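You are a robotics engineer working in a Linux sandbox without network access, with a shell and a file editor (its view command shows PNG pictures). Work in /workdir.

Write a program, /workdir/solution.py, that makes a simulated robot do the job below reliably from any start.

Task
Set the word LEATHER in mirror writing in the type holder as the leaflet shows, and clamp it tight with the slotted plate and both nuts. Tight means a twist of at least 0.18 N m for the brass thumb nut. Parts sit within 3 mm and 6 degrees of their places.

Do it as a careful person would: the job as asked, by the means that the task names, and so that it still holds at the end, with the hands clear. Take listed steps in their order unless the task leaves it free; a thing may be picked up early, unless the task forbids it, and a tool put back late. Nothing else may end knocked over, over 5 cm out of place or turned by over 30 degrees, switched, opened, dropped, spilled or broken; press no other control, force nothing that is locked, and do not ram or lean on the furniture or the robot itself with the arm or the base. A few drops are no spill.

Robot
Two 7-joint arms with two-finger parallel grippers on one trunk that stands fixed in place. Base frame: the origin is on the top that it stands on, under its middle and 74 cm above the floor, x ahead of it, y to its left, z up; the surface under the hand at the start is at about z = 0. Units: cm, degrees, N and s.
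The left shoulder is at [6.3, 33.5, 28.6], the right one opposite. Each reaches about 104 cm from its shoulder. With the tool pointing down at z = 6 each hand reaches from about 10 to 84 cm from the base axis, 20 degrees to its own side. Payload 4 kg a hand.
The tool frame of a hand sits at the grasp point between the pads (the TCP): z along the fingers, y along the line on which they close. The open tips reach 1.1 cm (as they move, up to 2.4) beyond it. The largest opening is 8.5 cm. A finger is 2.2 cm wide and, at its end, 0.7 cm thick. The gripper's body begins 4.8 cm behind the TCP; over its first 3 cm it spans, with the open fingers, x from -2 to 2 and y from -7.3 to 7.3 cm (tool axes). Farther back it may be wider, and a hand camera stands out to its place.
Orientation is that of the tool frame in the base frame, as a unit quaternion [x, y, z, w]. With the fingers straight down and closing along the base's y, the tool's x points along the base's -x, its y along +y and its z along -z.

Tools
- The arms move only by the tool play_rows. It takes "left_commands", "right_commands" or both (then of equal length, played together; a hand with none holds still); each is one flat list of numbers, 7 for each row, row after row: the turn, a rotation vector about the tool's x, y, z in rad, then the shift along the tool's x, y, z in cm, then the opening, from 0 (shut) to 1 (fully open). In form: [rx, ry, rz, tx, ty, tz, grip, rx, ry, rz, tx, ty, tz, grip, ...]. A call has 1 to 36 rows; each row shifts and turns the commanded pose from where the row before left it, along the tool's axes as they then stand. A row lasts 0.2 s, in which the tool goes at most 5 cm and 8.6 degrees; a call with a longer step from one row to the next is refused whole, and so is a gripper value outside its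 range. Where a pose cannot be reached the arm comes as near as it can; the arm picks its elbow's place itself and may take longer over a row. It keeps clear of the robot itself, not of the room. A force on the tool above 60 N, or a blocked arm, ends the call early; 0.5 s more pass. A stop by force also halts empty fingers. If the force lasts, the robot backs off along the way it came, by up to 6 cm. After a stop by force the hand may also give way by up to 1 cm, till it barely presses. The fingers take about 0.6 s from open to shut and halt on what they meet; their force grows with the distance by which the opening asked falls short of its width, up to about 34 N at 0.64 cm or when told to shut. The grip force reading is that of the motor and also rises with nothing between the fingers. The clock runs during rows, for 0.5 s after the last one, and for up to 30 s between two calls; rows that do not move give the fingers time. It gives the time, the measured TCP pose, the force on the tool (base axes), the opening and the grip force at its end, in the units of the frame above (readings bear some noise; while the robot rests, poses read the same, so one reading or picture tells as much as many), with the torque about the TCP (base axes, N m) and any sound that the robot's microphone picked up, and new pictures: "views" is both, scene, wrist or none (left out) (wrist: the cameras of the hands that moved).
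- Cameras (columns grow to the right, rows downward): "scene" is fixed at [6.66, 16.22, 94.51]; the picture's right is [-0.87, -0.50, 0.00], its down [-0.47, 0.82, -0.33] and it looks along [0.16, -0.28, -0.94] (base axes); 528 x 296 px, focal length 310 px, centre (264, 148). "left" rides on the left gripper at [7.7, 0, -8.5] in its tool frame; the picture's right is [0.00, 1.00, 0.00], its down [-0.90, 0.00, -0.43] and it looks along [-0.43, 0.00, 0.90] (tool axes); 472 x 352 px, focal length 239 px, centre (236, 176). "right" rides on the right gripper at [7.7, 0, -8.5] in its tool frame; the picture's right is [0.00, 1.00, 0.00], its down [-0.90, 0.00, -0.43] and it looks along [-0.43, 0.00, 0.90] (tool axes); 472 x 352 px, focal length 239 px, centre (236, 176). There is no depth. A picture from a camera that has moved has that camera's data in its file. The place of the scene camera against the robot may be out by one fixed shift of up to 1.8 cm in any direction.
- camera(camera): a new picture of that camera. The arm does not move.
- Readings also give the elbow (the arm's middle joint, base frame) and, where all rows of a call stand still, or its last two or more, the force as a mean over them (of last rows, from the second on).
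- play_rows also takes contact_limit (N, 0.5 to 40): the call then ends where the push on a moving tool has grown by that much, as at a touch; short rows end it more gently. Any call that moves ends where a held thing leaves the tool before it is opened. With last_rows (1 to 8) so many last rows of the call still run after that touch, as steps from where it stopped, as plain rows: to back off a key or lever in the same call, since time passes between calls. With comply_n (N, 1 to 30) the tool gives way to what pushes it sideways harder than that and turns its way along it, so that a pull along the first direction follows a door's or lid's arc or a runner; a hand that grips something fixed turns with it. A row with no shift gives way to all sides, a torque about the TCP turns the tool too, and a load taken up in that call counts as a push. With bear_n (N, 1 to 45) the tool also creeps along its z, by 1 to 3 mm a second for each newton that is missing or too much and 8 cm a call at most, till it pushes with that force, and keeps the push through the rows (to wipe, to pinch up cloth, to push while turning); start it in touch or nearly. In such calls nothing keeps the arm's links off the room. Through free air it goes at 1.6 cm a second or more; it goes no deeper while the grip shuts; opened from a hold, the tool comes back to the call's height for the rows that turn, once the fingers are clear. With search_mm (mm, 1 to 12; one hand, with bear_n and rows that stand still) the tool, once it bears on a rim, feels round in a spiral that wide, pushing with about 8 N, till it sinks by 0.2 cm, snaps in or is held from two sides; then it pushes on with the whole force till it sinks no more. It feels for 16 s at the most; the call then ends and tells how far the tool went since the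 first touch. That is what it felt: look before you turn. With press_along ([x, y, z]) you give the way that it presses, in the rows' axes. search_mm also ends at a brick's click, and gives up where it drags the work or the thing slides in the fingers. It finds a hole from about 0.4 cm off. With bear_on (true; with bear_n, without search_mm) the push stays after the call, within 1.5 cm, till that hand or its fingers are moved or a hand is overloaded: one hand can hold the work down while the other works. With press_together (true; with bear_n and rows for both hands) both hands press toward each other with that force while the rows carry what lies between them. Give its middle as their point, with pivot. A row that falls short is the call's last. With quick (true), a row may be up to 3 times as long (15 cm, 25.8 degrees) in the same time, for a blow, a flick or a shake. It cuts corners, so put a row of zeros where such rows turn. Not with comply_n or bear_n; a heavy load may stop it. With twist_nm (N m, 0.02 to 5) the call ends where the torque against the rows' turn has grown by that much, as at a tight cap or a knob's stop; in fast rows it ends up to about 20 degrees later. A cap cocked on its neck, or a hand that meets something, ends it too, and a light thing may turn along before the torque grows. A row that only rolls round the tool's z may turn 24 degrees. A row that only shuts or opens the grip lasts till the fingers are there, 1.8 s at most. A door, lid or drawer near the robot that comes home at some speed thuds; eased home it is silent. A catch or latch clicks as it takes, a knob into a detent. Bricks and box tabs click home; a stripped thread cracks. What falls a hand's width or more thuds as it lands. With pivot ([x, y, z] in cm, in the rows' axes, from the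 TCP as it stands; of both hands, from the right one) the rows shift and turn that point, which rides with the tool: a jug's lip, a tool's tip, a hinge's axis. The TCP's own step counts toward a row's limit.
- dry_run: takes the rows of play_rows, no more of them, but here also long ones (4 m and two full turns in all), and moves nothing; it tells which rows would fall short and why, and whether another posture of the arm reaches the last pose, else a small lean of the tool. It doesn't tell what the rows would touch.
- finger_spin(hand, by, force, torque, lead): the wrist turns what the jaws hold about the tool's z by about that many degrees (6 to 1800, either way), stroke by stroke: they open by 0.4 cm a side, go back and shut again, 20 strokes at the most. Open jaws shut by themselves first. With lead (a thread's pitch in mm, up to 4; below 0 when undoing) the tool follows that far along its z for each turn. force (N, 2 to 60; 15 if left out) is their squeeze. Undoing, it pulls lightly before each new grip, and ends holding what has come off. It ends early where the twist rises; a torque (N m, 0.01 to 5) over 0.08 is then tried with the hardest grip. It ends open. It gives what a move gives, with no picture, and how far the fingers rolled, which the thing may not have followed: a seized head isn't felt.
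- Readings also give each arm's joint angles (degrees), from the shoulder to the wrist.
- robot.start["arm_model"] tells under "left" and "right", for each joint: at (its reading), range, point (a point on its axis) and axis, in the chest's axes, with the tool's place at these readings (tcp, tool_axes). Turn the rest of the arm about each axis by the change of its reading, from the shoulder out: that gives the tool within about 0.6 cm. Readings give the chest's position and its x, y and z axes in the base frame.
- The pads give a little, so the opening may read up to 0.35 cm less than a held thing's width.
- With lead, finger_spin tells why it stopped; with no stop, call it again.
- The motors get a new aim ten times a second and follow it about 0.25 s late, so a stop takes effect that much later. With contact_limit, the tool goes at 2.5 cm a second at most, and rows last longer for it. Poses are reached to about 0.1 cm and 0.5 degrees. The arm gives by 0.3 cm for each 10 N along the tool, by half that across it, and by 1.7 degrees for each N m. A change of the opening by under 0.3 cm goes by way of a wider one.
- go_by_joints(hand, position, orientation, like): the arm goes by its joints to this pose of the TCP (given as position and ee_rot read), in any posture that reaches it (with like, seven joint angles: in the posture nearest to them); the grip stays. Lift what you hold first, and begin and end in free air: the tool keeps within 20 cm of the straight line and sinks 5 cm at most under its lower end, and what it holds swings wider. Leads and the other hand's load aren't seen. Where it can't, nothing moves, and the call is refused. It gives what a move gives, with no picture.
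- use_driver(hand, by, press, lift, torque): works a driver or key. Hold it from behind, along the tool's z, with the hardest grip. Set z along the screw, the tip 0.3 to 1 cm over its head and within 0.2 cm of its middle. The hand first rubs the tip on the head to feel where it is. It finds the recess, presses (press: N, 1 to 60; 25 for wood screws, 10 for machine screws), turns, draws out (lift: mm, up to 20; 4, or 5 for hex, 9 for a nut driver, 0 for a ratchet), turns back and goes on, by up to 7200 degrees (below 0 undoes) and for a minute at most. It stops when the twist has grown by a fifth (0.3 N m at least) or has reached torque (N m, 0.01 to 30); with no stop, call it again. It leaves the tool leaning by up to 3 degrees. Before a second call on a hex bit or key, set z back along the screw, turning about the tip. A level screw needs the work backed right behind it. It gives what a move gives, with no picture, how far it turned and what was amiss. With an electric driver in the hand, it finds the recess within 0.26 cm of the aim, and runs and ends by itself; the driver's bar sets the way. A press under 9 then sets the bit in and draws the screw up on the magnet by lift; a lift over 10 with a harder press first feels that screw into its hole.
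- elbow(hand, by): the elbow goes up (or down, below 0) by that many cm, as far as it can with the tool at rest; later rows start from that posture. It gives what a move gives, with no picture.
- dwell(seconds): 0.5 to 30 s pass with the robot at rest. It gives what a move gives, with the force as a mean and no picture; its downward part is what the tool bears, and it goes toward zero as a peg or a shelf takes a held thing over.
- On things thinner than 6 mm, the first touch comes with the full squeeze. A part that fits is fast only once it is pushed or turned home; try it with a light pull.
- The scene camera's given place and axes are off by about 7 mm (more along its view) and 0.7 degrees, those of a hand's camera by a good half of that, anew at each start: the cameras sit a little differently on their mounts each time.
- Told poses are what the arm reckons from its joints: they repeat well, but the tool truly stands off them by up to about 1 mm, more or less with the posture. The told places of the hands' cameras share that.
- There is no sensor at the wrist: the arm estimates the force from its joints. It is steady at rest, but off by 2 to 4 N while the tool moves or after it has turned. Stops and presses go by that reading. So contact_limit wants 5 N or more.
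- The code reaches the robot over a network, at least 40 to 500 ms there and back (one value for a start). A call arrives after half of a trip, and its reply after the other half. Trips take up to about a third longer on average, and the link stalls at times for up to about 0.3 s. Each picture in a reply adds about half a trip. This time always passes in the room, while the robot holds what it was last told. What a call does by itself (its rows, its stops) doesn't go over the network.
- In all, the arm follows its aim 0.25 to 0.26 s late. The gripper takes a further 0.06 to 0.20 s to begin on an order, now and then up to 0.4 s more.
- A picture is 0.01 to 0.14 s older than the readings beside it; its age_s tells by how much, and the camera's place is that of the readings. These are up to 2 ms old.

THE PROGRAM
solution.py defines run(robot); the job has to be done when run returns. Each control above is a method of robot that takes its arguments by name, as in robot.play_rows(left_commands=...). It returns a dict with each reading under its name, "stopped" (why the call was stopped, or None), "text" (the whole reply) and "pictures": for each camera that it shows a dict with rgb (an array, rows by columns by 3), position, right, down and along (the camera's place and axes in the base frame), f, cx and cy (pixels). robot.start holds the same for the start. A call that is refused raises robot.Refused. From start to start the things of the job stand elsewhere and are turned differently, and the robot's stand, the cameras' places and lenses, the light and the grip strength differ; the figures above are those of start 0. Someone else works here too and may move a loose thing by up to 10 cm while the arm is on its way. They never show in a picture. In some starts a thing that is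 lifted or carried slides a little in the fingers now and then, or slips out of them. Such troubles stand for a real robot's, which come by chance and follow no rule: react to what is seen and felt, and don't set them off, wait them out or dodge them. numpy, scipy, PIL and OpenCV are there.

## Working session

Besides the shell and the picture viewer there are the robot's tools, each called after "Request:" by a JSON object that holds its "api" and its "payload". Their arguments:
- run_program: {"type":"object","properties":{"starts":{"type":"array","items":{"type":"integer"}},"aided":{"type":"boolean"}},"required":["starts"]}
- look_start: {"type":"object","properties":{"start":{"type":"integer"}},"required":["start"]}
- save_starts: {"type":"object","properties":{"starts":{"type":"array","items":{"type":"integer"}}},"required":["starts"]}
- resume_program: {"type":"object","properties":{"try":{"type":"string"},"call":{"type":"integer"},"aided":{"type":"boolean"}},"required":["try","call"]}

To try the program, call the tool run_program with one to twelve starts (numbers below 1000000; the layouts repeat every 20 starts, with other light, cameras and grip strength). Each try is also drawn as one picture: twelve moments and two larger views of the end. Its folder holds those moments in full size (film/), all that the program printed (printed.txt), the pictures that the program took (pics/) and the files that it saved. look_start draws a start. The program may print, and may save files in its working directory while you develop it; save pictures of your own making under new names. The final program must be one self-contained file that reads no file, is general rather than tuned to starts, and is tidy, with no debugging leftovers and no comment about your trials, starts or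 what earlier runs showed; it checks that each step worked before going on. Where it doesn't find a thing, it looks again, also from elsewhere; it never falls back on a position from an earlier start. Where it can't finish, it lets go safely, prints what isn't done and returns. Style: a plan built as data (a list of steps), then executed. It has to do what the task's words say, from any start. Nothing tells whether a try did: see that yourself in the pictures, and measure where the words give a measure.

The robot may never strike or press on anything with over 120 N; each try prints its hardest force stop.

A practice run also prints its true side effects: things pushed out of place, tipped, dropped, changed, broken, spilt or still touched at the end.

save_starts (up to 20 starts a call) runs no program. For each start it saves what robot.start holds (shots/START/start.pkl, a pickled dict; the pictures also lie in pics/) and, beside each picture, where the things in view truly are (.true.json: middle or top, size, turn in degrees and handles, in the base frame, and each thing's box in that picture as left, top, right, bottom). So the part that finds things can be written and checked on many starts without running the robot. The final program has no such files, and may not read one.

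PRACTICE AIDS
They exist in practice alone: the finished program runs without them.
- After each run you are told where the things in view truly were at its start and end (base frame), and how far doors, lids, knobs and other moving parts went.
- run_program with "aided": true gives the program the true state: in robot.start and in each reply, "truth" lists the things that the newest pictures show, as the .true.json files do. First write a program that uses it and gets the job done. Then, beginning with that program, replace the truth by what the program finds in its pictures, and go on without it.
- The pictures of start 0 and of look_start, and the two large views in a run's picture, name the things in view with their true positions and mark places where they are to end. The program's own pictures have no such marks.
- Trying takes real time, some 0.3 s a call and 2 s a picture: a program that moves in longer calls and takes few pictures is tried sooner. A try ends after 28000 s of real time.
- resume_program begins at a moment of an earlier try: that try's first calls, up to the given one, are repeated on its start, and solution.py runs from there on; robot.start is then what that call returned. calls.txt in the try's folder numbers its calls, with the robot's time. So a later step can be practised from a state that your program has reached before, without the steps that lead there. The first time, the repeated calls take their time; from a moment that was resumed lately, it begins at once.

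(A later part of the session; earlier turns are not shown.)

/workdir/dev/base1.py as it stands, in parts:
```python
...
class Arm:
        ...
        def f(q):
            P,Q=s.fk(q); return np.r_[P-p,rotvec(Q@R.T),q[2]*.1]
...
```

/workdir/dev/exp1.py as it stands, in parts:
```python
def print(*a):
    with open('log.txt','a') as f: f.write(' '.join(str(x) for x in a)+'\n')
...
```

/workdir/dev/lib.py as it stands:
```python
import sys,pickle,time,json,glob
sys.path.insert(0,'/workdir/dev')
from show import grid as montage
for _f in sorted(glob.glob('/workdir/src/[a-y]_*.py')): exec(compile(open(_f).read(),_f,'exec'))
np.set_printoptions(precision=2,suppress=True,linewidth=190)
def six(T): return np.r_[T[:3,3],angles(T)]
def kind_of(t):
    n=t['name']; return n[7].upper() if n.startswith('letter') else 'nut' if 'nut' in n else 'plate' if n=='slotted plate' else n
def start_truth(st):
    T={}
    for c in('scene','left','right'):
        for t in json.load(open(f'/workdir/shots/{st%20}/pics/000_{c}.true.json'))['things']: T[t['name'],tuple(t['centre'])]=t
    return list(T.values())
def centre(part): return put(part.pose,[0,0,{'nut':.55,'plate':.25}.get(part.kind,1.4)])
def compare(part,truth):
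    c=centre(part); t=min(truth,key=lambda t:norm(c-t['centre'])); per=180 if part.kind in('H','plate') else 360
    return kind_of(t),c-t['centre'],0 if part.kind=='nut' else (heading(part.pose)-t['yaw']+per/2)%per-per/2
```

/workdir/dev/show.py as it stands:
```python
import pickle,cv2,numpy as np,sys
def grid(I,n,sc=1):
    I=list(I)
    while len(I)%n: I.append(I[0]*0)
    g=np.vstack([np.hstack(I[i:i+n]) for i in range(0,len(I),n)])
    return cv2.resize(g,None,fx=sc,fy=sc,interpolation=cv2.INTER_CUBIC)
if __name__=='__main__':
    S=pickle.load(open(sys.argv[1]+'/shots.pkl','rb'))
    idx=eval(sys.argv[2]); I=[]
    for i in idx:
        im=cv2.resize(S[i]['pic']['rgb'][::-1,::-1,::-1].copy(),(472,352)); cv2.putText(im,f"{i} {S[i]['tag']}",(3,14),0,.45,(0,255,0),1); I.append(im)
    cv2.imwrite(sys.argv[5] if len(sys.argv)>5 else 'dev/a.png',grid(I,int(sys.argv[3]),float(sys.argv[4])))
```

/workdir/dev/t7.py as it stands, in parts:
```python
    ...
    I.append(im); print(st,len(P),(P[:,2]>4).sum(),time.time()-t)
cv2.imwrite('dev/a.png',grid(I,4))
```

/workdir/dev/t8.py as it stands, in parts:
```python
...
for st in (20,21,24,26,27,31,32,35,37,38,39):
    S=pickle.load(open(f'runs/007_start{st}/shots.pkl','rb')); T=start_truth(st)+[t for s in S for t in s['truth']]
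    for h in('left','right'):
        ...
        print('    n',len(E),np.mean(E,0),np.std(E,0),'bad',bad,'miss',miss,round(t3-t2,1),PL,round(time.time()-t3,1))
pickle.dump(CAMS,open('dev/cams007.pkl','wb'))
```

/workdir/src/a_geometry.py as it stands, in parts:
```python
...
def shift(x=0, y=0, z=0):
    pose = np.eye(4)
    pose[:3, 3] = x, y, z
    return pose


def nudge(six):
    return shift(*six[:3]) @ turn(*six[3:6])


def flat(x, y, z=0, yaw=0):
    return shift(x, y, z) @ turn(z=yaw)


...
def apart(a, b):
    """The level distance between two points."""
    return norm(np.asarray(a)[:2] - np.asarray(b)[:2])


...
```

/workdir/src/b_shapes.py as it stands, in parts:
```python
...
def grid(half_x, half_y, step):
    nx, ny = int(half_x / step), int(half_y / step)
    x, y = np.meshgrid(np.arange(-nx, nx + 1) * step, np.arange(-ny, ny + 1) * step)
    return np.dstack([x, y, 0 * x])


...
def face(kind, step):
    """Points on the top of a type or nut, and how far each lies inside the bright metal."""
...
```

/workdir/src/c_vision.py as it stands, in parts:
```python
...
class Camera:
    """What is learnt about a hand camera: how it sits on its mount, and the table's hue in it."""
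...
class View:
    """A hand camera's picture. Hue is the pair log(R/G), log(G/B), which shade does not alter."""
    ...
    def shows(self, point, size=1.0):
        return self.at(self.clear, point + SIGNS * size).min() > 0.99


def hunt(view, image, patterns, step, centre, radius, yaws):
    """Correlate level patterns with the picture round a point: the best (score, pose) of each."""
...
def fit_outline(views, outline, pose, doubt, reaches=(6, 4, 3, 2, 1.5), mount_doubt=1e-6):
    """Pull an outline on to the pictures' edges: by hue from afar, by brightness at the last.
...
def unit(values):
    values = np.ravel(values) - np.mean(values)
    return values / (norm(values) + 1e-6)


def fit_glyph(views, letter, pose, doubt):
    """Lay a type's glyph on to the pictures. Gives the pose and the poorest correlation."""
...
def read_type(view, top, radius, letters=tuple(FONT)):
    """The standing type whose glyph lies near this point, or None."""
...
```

```bash
cd /workdir && tail -n 3 runs/007_start22/printed.txt | cut -c1-300; tail -n 2 runs/007_start22/calls.txt | cut -c1-200; grep -h "spin\|spun\|on nut" runs/009_start10/log.txt | cut -c1-250 | head -8; python - <<'E'
import pickle,numpy as np
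np.set_printoptions(precision=2,suppress=True,linewidth=200)
for s in range(20):
    d=pickle.load(open(f'/workdir/shots/{s}/start.pkl','rb'))
    print(s,np.round(d['left_position']),np.round(d['left_joint angles']),np.round(d['right_position']),np.round(d['right_joint angles']),d['pictures']['left']['f'],d['pictures']['left']['rgb'].shape[:2])
for h in('left','right'):
    print({k:np.array(v).round(2).tolist() for k,v in d['arm_model'][h].items()})
E
cat > dev/t9.py <<'E'
from lib import *
C=pickle.load(open('dev/cams007.pkl','rb')); R={}; PM=[]
for st in (20,21,24,26,27,31,32,35,37,38,39):
    S=pickle.load(open(f'runs/007_start{st}/shots.pkl','rb')); T={(t['name'],tuple(t['centre'])):t for s in S for t in s['truth']}.values()
    for h in('left','right'):
        cam=Camera(); cam.mount,cam.table_hue,H=C[st,h]; V=[View(s['pic'],cam,8.5) for s in S if s['hand']==h]
        for t in T:
            k=kind_of(t); c=np.array(t['centre'])
            if t['tilt']>1: continue
            vs=[v for v in V if v.shows(c,1.5) and norm(v.eye-c)<(45 if k=='plate' else 33) and (v.eye-c)[2]/norm(v.eye-c)>.7]
            if len(vs)<2 or max(norm(a.eye-b.eye) for a in vs for b in vs)<12: continue
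            if k in FONT:
                P,q=fit_glyph(vs,k,flat(*c[:2],c[2]-1.4,t['yaw']),(.3,.3,.3,.01,.01,5))
                if q<.85: continue
                sc=[]
                for v in vs:
                    Q,_=fit_glyph([v],k,P,(9,9,9,.01,.01,5)); sc.append(norm(put(P,[0,0,2.77])-v.eye)/norm(put(Q,[0,0,2.77])-v.eye))
                R.setdefault(k,[]).append((P[2,3]-c[2]+1.4,np.mean(sc),q))
            elif k in('nut','plate'):
                z=0 if k=='nut' else 1.4; out=nut_outline if k=='nut' else plate_outline
                P,q=fit_outline(vs,out,flat(*c[:2],z,t['yaw']),(.3,.3,.3,.01,.01,2),(2.5,2,1.5,1.5)); sc=[]
                for v in vs:
                    Q,_=fit_outline([v],out,P,(9,9,9,.01,.01,2),(1.5,1.5,1.5)); sc.append(norm(P[:3,3]-v.eye)/norm(Q[:3,3]-v.eye))
                R.setdefault(k,[]).append((P[2,3]-z,np.mean(sc),q))
np.set_printoptions(precision=3)
for k,v in R.items(): print(k,len(v),np.median(v,0),np.std(v,0))
E
python dev/t9.py
```

```text
    bx,by=T['type board']['centre'][:2]; O=np.array([round((bx-11.5)/5)*5,round((by+.5)/5)*5-.5,2.2])
          ~^^^^^^^^^^^^^^
KeyError: 'type board'
  snap 61 on nut tcp [29.96 -4.11  6.03] err [-0. -0. -0.] [-0.01  0.02  0.  ] [('brass thumb nut', [30.0, -4.1, 3.9], 113.0, 0)]
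  spin t 309.4 p [30.02 -4.05  5.7 ] F [-1.8 -0.1 -6.1] T [ 0.2  -0.19 -0.01] w 3.71 g 0.0 ['fingers rolled: 900.0', 'strokes: 6'] {'stopped': None, 'time': 309.4, 'fingers rolled': 900.0, 'strokes': 6}
  snap 62 spun nut tcp [29.98 -4.06  5.76] err [ 0.01  0.04 -0.27] [  0.12  -0.25 179.8 ] [('letter l type', [30.0, 0.0, 3.0], -90.0, 0), ('brass thumb nut', [30.0, -4.1, 3.7], -67.0, 0)]
  spin t 381.3 p [30.01 -4.12  5.41] F [-1.   1.6 -6.9] T [ 0.04  0.   -0.03] w 3.71 g 0.2 ['fingers rolled: 900.0', 'strokes: 6'] {'stopped': None, 'time': 381.3, 'fingers rolled': 900.0, 'strokes': 6}
  snap 63 spun nut tcp [29.98 -4.13  5.46] err [ 0.   -0.07 -0.3 ] [ 0.73 -0.02 -0.47] [('letter l type', [30.0, 0.0, 3.0], -90.0, 0), ('brass thumb nut', [30.0, -4.1, 3.4], 112.0, 0)]
  spin t 432.9 p [30.03 -4.09  5.24] F [-1.   0.6 -2.7] T [-0.24 -0.1  -0.07] w 3.71 g 0.0 ['fingers rolled: 464.0', 'strokes: 5', 'stopped: the twist at the wrist rose to the torque asked for'] {'stopped': 'the twist at the wrist rose to the torque 
  snap 64 spun nut tcp [30.   -4.09  5.3 ] err [ 0.03  0.04 -0.17] [  0.31  -1.48 117.68] [('letter l type', [30.0, 0.0, 3.0], -90.0, 0), ('brass thumb nut', [30.0, -4.1, 3.3], 4.0, 0)]
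  snap 71 on nut tcp [29.99 13.1   6.08] err [-0. -0. -0.] [-0.  0.  0.] [('brass thumb nut', [30.0, 13.1, 3.9], 159.0, 0)]
0 [54. -2. 29.] [ 33.  43.  -9.  46.   6.  91. 141.] [ 32. -33.  30.] [-101.  -30.  -63.  113.  -26.   83. -135.] 239.0 (352, 472)
1 [45.  8. 32.] [ 18.  23. -22.  77.   8.  82. 141.] [ 44. -32.  28.] [-128.  -47.  -76.   97.  -45.   95. -127.] 239.0 (352, 472)
2 [52. 28. 28.] [-33.  42. -74.  81.  40.  86. 140.] [ 44. -13.  27.] [  1.  23. -38.  91.  15.  71. 139.] 239.0 (352, 472)
3 [43. 15. 35.] [ -8.  20. -48.  82.  15.  85. 141.] [ 41. -20.  34.] [-19.  14. -50.  89.  11.  82. 148.] 239.0 (352, 472)
4 [36.  9. 35.] [ 25.  11. -16.  86.   3.  83. 139.] [ 46. -29.  27.] [-35.  24. -57.  95.  21.  73. 154.] 239.0 (352, 472)
5 [46.  2. 36.] [ 37.  27.  -0.  62.   0.  91. 143.] [ 33. -32.  26.] [-106.  -34.  -68.  116.  -32.   80. -131.] 239.0 (352, 472)
6 [54. -0. 30.] [ 31.  41.  -8.  48.   5.  91. 143.] [ 32. -33.  25.] [-106.  -33.  -68.  118.  -31.   77. -131.] 239.0 (352, 472)
7 [37.  8. 34.] [ 23.  13. -20.  86.   4.  82. 137.] [ 41. -36.  32.] [  20.    6.   27.   98.   -3.   76. -172.] 239.0 (352, 472)
8 [37.  8. 34.] [ 26.  13. -17.  86.   4.  81. 137.] [ 41. -36.  29.] [-128.  -42.  -75.  101.  -41.   92. -124.] 239.0 (352, 472)
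9 [42. 19. 33.] [-21.  18. -58.  88.  16.  82. 142.] [ 39. -24.  33.] [-23.   8. -43.  96.   5.  79. 159.] 239.0 (352, 472)
10 [40. 48. 30.] [  19.   12.   53.   98.  -10.   75. -144.] [37.  4. 32.] [ 49.  24.  -1.  73.   0.  83. 131.] 239.0 (352, 472)
11 [43. 17. 25.] [ -4.  20. -37.  97.  13.  67. 143.] [ 42. -18.  30.] [-12.  18. -46.  93.  13.  74. 144.] 239.0 (352, 472)
12 [44. 33. 36.] [-52.  25. -80.  87.  25.  89. 153.] [ 44. -14.  29.] [  0.  20. -36.  89.  12.  74. 142.] 239.0 (352, 472)
13 [44. 15. 26.] [ -2.  22. -40.  94.  15.  70. 140.] [ 45. -30.  25.] [  51.   23.   66.  102.  -22.   70. -159.] 239.0 (352, 472)
14 [42. 19. 35.] [ -5.  13. -34.  87.   7.  82. 151.] [ 41. -22.  30.] [-19.  13. -45.  98.  10.  73. 152.] 239.0 (352, 472)
15 [54.  9. 28.] [ 13.  35. -26.  67.  15.  81. 142.] [ 41. -36.  34.] [-129.  -40.  -71.   93.  -38.   99. -125.] 239.0 (352, 472)
16 [43. 17. 32.] [ -5.  16. -37.  89.  10.  78. 147.] [ 42. -18.  28.] [-12.  19. -47.  95.  15.  72. 143.] 239.0 (352, 472)
17 [46. -1. 36.] [ 44.  30.   7.  56.  -3.  94. 142.] [ 30. -35.  28.] [-102.  -31.  -61.  116.  -27.   81. -130.] 239.0 (352, 472)
18 [54.  5. 32.] [ 22.  37. -19.  54.  11.  91. 143.] [ 56. -36.  26.] [  32.   38.   64.   80.  -34.   83. -148.] 239.0 (352, 472)
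19 [47. 28. 28.] [136. -48.  82.  95.  48.  93. 125.] [ 44. -12.  34.] [  7.  20. -31.  79.  10.  84. 143.] 239.0 (352, 472)
A 4 [-0.109  0.97   0.88 ] [0.079 0.011 0.006]
plate 11 [-0.046  0.998  0.879] [0.051 0.002 0.048]
nut 11 [-0.041  0.978  0.798] [0.091 0.013 0.104]
V 20 [-0.062  0.976  0.902] [0.076 0.006 0.022]
H 6 [0.008 0.989 0.867] [0.052 0.007 0.019]
T 4 [-0.137  0.976  0.904] [0.098 0.012 0.032]
L 3 [-0.006  0.965  0.859] [0.033 0.009 0.006]
E 5 [-0.068  0.995  0.872] [0.029 0.002 0.031]
R 1 [-0.038  0.983  0.911] [0. 0. 0.]tail: cannot open 'runs/007_start22/calls.txt' for reading: No such file or directory
Traceback (most recent call last):
  File "<stdin>", line 7, in <module>
numpy._core._exceptions._UFuncOutputCastingError: Cannot cast ufunc 'multiply' output from dtype('float64') to dtype('bool') with casting rule 'same_kind'
```

```bash
cd /workdir && cat > dev/t10.py <<'E'
from lib import *
G={}
for st in (0,1,9,10):
    S=pickle.load(open(f'runs/009_start{st}/shots.pkl','rb'))
    for s in S:
        tag=s['tag'].split()
        if tag[0] in('low','gripped','carried') and len(tag[1])==1:
            v=View(s['pic'],Camera(),s['w']); k=tag[1].upper()
            top=np.r_[v.tool[:2,3],GLYPH_HEIGHT if tag[0]=='low' else v.tool[2,3]-.73]
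            p=read_type(v,top,1.5,(k,))
            if not p:
                sc,pose=hunt(v,v.light,[np.tanh(face(k,.1)[1]/.1)],.1,top,1.5,range(0,360,10))[0]
                P,q=fit_glyph([v],k,pose@shift(z=-GLYPH_HEIGHT),(.3,.3,.3,2,2,10))
                if q<.6: continue
            else: P,q=fit_glyph([v],k,p.pose,(.3,.3,.3,2,2,10))
            im=v.at(v.rgb,put(P@shift(z=GLYPH_HEIGHT),grid(1.2,1.2,.02)))[::-1]; im=np.clip(im*255/np.percentile(im[30:-30,35:-35],99),0,255).astype(np.uint8)[...,::-1].copy()
            pts,ins=face(k,.02); m=np.zeros(im.shape[:2],np.uint8); a,b=(np.array(m.shape)-ins.shape)//2; m[a:a+ins.shape[0],b:b+ins.shape[1]]=ins[::-1]>0
            cv2.drawContours(im,cv2.findContours(m,cv2.RETR_LIST,cv2.CHAIN_APPROX_NONE)[0],-1,(255,0,0),1); cv2.putText(im,f'{q:.2f}',(0,10),0,.4,(0,255,0))
            G.setdefault(k,[]).append(im)
cv2.imwrite('dev/a.png',montage([x for k in G for x in (G[k]+[G[k][0]*0]*12)[:12]],12,1.1))
E
python dev/t10.py; python - <<'E'
import pickle,numpy as np
d=pickle.load(open(f'/workdir/shots/3/start.pkl','rb'))
print(d['arm_model']['left']); print(d.keys())
E
```

```text
{'at': [-7.89, 19.86, -47.76, 81.57, 14.59, 84.87, 140.59], 'range': [[-175.0, 175.0], [-126.0, 126.0], [-175.0, 175.0], [2.0, 145.0], [-175.0, 175.0], [-117.0, 117.0], [-175.0, 175.0]], 'point': [[6.0, 33.0, -12.83], [5.93, 33.53, 0.0], [12.92, 35.14, 19.79], [19.62, 35.64, 39.74], [35.27, 21.97, 38.06], [43.41, 15.25, 37.13], [43.41, 15.22, 20.39]], 'axis': [[0.0, 0.0, -1.0], [-0.1373, 0.9905, 0.0], [0.3365, 0.0466, 0.9405], [0.5975, 0.7615, -0.2515], [0.7694, -0.6327, -0.088], [0.6351, 0.7724, -0.0006], [0.0006, -0.0013, -1.0]], 'slides': [False, False, False, False, False, False, False], 'tcp': [43.42, 15.2, 6.18], 'tool_axes': [[-1.0, 0.0003, -0.0006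], [0.0003, 1.0, -0.0013], [0.0006, -0.0013, -1.0]]}
dict_keys(['stopped', 'text', 'time', 'left_position', 'left_ee_rot', 'left_force', 'left_torque', 'left_grip_width', 'left_grasp_force', 'left_joint angles', 'left_elbow', 'right_position', 'right_ee_rot', 'right_force', 'right_torque', 'right_grip_width', 'right_grasp_force', 'right_joint angles', 'right_elbow', 'chest position', 'chest axes', 'pictures', 'arm_model'])Traceback (most recent call last):
  File "/workdir/dev/t10.py", line 6, in <module>
    tag=s['tag'].split()
        ^^^^^^^^^^^^^^
AttributeError: 'NoneType' object has no attribute 'split'
```

View /workdir/dev/a.png

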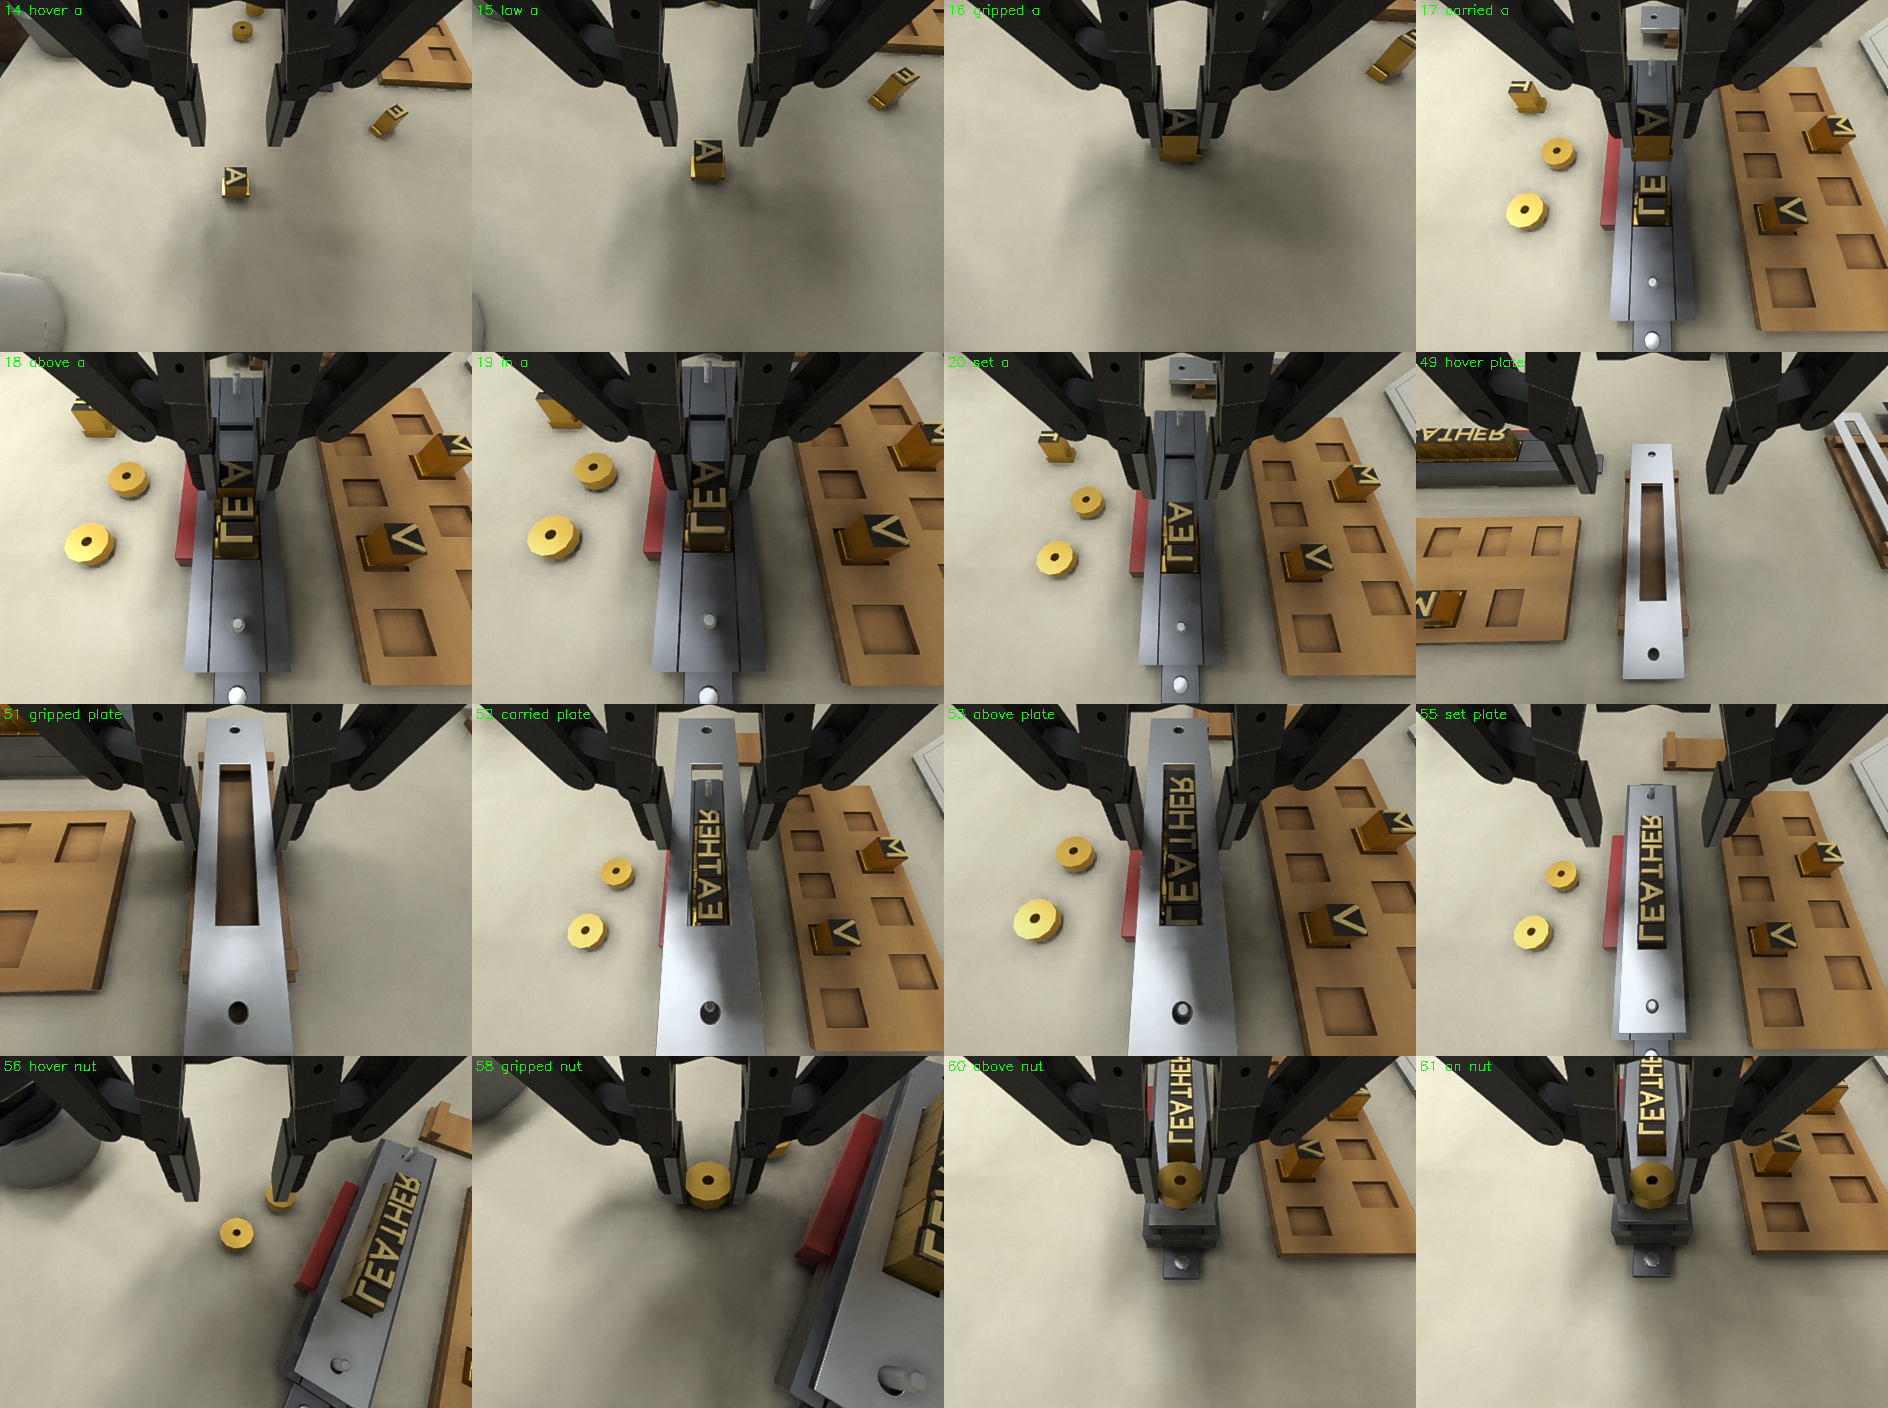

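```bash
cd /workdir && sed -i "s/tag=s\['tag'\].split()/tag=str(s['tag']).split()/" dev/t10.py && python dev/t10.py && echo ok
```

```text
ok
```

View /workdir/dev/a.png

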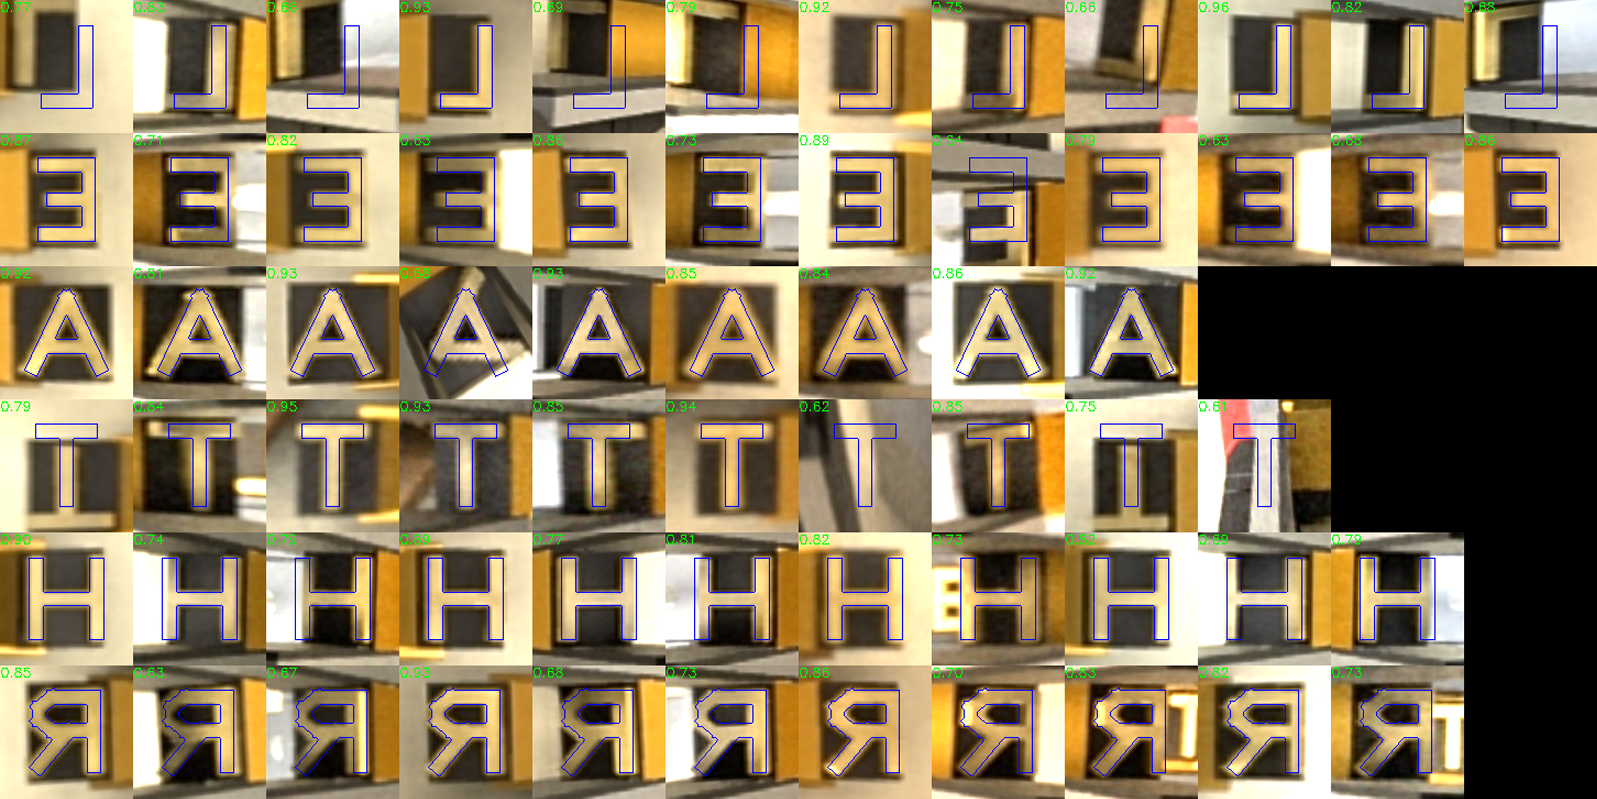

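```bash
cd /workdir && cat > dev/t11.py <<'E'
from lib import *
from scipy.optimize import minimize
C=pickle.load(open('dev/cams007.pkl','rb')); D=[]
for st in (20,21,24,26,27,31,32,35,37,38,39):
    S=pickle.load(open(f'runs/007_start{st}/shots.pkl','rb')); T={(t['name'],tuple(t['centre'])):t for t in [t for s in S for t in s['truth']]}.values()
    for h in('left','right'):
        cam=Camera(); cam.mount,cam.table_hue,H=C[st,h]
        for s in S:
            if s['hand']!=h: continue
            v=View(s['pic'],cam,8.5)
            for t in T:
                k=kind_of(t); c=np.array(t['centre'])
                if t['tilt']<1 and (k in FONT or k=='nut') and v.shows(c,1.5) and norm(v.eye-c)<32 and (v.eye-c)[2]/norm(v.eye-c)>.7:
                    D.append(('far',s['pic'],cam.mount,cam.table_hue,8.5,k,flat(*c[:2],c[2]-1.4 if k in FONT else 0,t['yaw'])))
for st in (0,1,9,10):
    S=pickle.load(open(f'runs/009_start{st}/shots.pkl','rb')); T=start_truth(st); cams={}
    for h in('left','right'):
        cam=cams[h]=Camera(); V=[View(s['pic'],cam,s['w']) for s in S if s['hand']==h and str(s['tag']).split()[0] in('set','hover','final')and 'plate' not in s['tag'] and 'nut' not in s['tag']]
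        H,q=fit_outline(V,holder_outline,flat(25 if st==0 else 30,4.5,0,-90),(.02,.02,.01,.01,.01,.1),(20,14,10,6,4,3,2,1.5,1.5),.4); print(st,h,q,six(cam.mount))
        cam.table_hue=np.median([v.usual_hue for v in V],0)
    for s in S:
        tag=str(s['tag']).split(); cam=cams[s['hand']]
        if tag[0] in('hover','low','gripped','carried','above','set') and tag[1]!='plate':
            v=View(s['pic'],cam,s['w']); k=tag[1].upper() if len(tag[1])==1 else tag[1]
            c=[t for t in (T if tag[0] in('hover','low') else last if tag[0]=='set' else s['truth']) if kind_of(t)==k and apart(t['centre'],v.tool[:3,3])<1.2 and t['tilt']<2]
            if c: t=c[0]; c=t['centre']; D.append((tag[0],s['pic'],cam.mount,cam.table_hue,s['w'],k,flat(*c[:2],c[2]-(1.4 if k in FONT else .55),t['yaw'])))
        last=s['truth']
pickle.dump(D,open('dev/glyphs.pkl','wb'))
from collections import Counter; print(Counter((d[0],d[5]=='nut') for d in D))
E
python dev/t11.py
cat > dev/t12.py <<'E'
from lib import *
from scipy.optimize import minimize
D=[]
for tag,pic,m,hue,w,k,P in pickle.load(open('dev/glyphs.pkl','rb')):
    if k=='nut': continue
    cam=Camera(); cam.mount,cam.table_hue=m,hue; D.append([tag,View(pic,cam,w),k,P])
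D=[d for i,d in enumerate(D) if d[0]!='far' or i%3==0]
def strokes(letter,pts,p):
    width,st=FONT[letter]; out=[]
    for stroke in st:
        kn=np.array(stroke)*(width/2-p[0],p[1])
        for a,b in zip(kn,kn[1:]):
            u=(b-a)/norm(b-a); d=pts-(a+b)/2
            out.append(np.minimum(norm(b-a)/2+p[3]-abs(d@u),p[2]-abs(d@(u[1],-u[0]))))
    return np.max(out,0)
def model(v,k,top,p):
    half=np.array([FONT[k][0]/2,.9]); pts=grid(*half+.1,.05).reshape(-1,3); eye=put(inv(top),v.eye); sl=-eye[:2]/eye[2]*p[4]; soft=p[6]+p[7]*norm(eye)/v.focal
    keep=(abs(pts[:,:2]-eye[:2]/eye[2]*.15)<half-.03).all(1)|(strokes(k,pts[:,:2],P0)>.06); pts=pts[keep]
    L=[.5+.5*np.tanh(strokes(k,pts[:,:2]+s*sl,p)/soft) for s in(0,1)]
    pat=L[0]+p[5]*(np.maximum(*L)-L[0])
    B=np.c_[np.ones(len(pat)),pat,pat[:,None]*pts[:,:2]]
    return pts,B,np.linalg.solve(B.T@B+np.diag([0,0,1,1])*len(pat)*.02,B.T)
def res(v,top,m):
    pts,B,Bi=m; y=unit(v.at(v.light,put(top,pts))); return y-B@(Bi@y)
def fit(v,k,P,p,doubt):
    top=P@shift(z=2.8); st=np.zeros(6); steps=np.diag([.02,.02,.02,1.5,1.5,1.5]); doubt=np.array(doubt,float); m=model(v,k,top,p)
    for i in range(10):
        J=np.array([(res(v,top@nudge(st+s),m)-res(v,top@nudge(st-s),m))/2/s.max() for s in steps])*40
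        st-=np.linalg.solve(J@J.T+np.diag(doubt**-2),J@res(v,top@nudge(st),m)*40+st/doubt**2)
    return top@nudge(st),st,np.sqrt(1-norm(res(v,top@nudge(st),m))**2)
P0=p=np.array([.25,.63,.135,.13,.15,.6,.02,.6]); np.set_printoptions(precision=3)
for it in range(3):
    F=[fit(v,k,P,p,(.3,.3,.01,.1,.1,3)) for _,v,k,P in D]
    for tag in('far','hover','low','gripped','carried','above','set'):
        q=[f[2] for f,d in zip(F,D) if d[0]==tag]; print(tag,len(q),np.percentile(q,[0,5,50]),end=' ')
    print(p)
    from scipy.optimize import least_squares
    p=least_squares(lambda p:np.hstack([res(d[1],f[0],model(d[1],d[2],f[0],p)) for f,d in zip(F,D) if f[2]>.8]),p,diff_step=.01,max_nfev=4).x
print(p)
for k in FONT: print(k,np.percentile([f[2] for f,d in zip(F,D) if d[2]==k],[5,50]))
E
time python dev/t12.py
```

```text
0 left 0.8238805970149253 [ 0.35 -0.01  0.32  0.38  0.01 -0.  ]
0 right 0.9098837209302325 [ 0.31  0.05 -0.19  0.14  0.    0.04]
1 left 0.7585616438356164 [-0.19 -0.13  0.29 -0.03 -0.08 -0.  ]
1 right 0.7294633077765608 [-0.29 -0.24 -0.39  0.33 -0.04 -0.25]
9 left 0.8176914778856527 [-0.12 -0.31  0.36 -0.17  0.51 -0.65]
9 right 0.8080495356037152 [ 0.04 -0.27  0.04  0.01 -0.19  0.25]
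10 left 0.8678237650200267 [ 0.02 -0.16 -0.34 -0.28 -0.21 -0.02]
10 right 0.8745980707395499 [-0.14 -0.26 -0.8  -0.26 -0.03  0.03]
Counter({('far', False): 416, ('far', True): 52, ('hover', False): 28, ('low', False): 28, ('gripped', False): 27, ('set', False): 27, ('carried', False): 26, ('above', False): 26, ('hover', True): 8, ('low', True): 8, ('gripped', True): 7, ('carried', True): 5, ('above', True): 5, ('set', True): 4})
far 139 [0.512 0.843 0.967] hover 28 [0.934 0.94  0.966] low 28 [0.852 0.873 0.944] gripped 27 [0.492 0.762 0.862] carried 26 [0.508 0.701 0.883] above 26 [0.472 0.611 0.889] set 27 [0.931 0.958 0.979] [0.25  0.63  0.135 0.13  0.15  0.6   0.02  0.6  ]
far 139 [0.51  0.847 0.97 ] hover 28 [0.935 0.942 0.967] low 28 [0.869 0.875 0.944] gripped 27 [0.478 0.765 0.86 ] carried 26 [0.49  0.682 0.892] above 26 [0.436 0.617 0.9  ] set 27 [0.943 0.971 0.982] [0.245 0.625 0.132 0.125 0.108 0.636 0.006 0.763]
far 139 [0.509 0.85  0.97 ] hover 28 [0.937 0.943 0.968] low 28 [0.804 0.879 0.945] gripped 27 [0.481 0.76  0.863] carried 26 [0.487 0.66  0.889] above 26 [0.432 0.619 0.898] set 27 [0.943 0.972 0.983] [0.243 0.624 0.133 0.125 0.102 0.576 0.004 0.778]
[0.243 0.624 0.134 0.125 0.099 0.535 0.004 0.781]
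L [0.804 0.96 ]
E [0.549 0.95 ]
A [0.854 0.953]
T [0.818 0.954]
H [0.911 0.964]
R [0.819 0.947]
M [0.945 0.964]
V [0.968 0.979]
real	0m32.184s
user	0m32.164s
sys	0m2.602s
```

```bash
cd /workdir && sed -e '/^P0=p=/,$d' dev/t12.py > dev/t13.py && cat >> dev/t13.py <<'E'
P0=p=np.array([.243,.624,.133,.125,.11,.55,.005,.78])
F=[fit(v,k,P,p,(.3,.3,.1,.1,.1,3)) for _,v,k,P in D]; I=[]
for i in np.argsort([f[2] for f in F])[:40]:
    tag,v,k,P=D[i]; top=F[i][0]
    im=v.at(v.rgb,put(top,grid(1.6,1.6,.02)))[::-1]; im=np.clip(im*1.5,0,255).astype(np.uint8)[...,::-1].copy()
    m=(strokes(k,grid(1.6,1.6,.02)[...,:2],p)>0)[::-1].astype(np.uint8)
    cv2.drawContours(im,cv2.findContours(m,cv2.RETR_LIST,cv2.CHAIN_APPROX_NONE)[0],-1,(255,0,0),1); cv2.putText(im,f'{tag} {F[i][2]:.2f}',(0,10),0,.4,(0,255,0)); I.append(im)
cv2.imwrite('dev/a.png',montage(I,10,1))
E
python dev/t13.py
```

```text
(no output)
```

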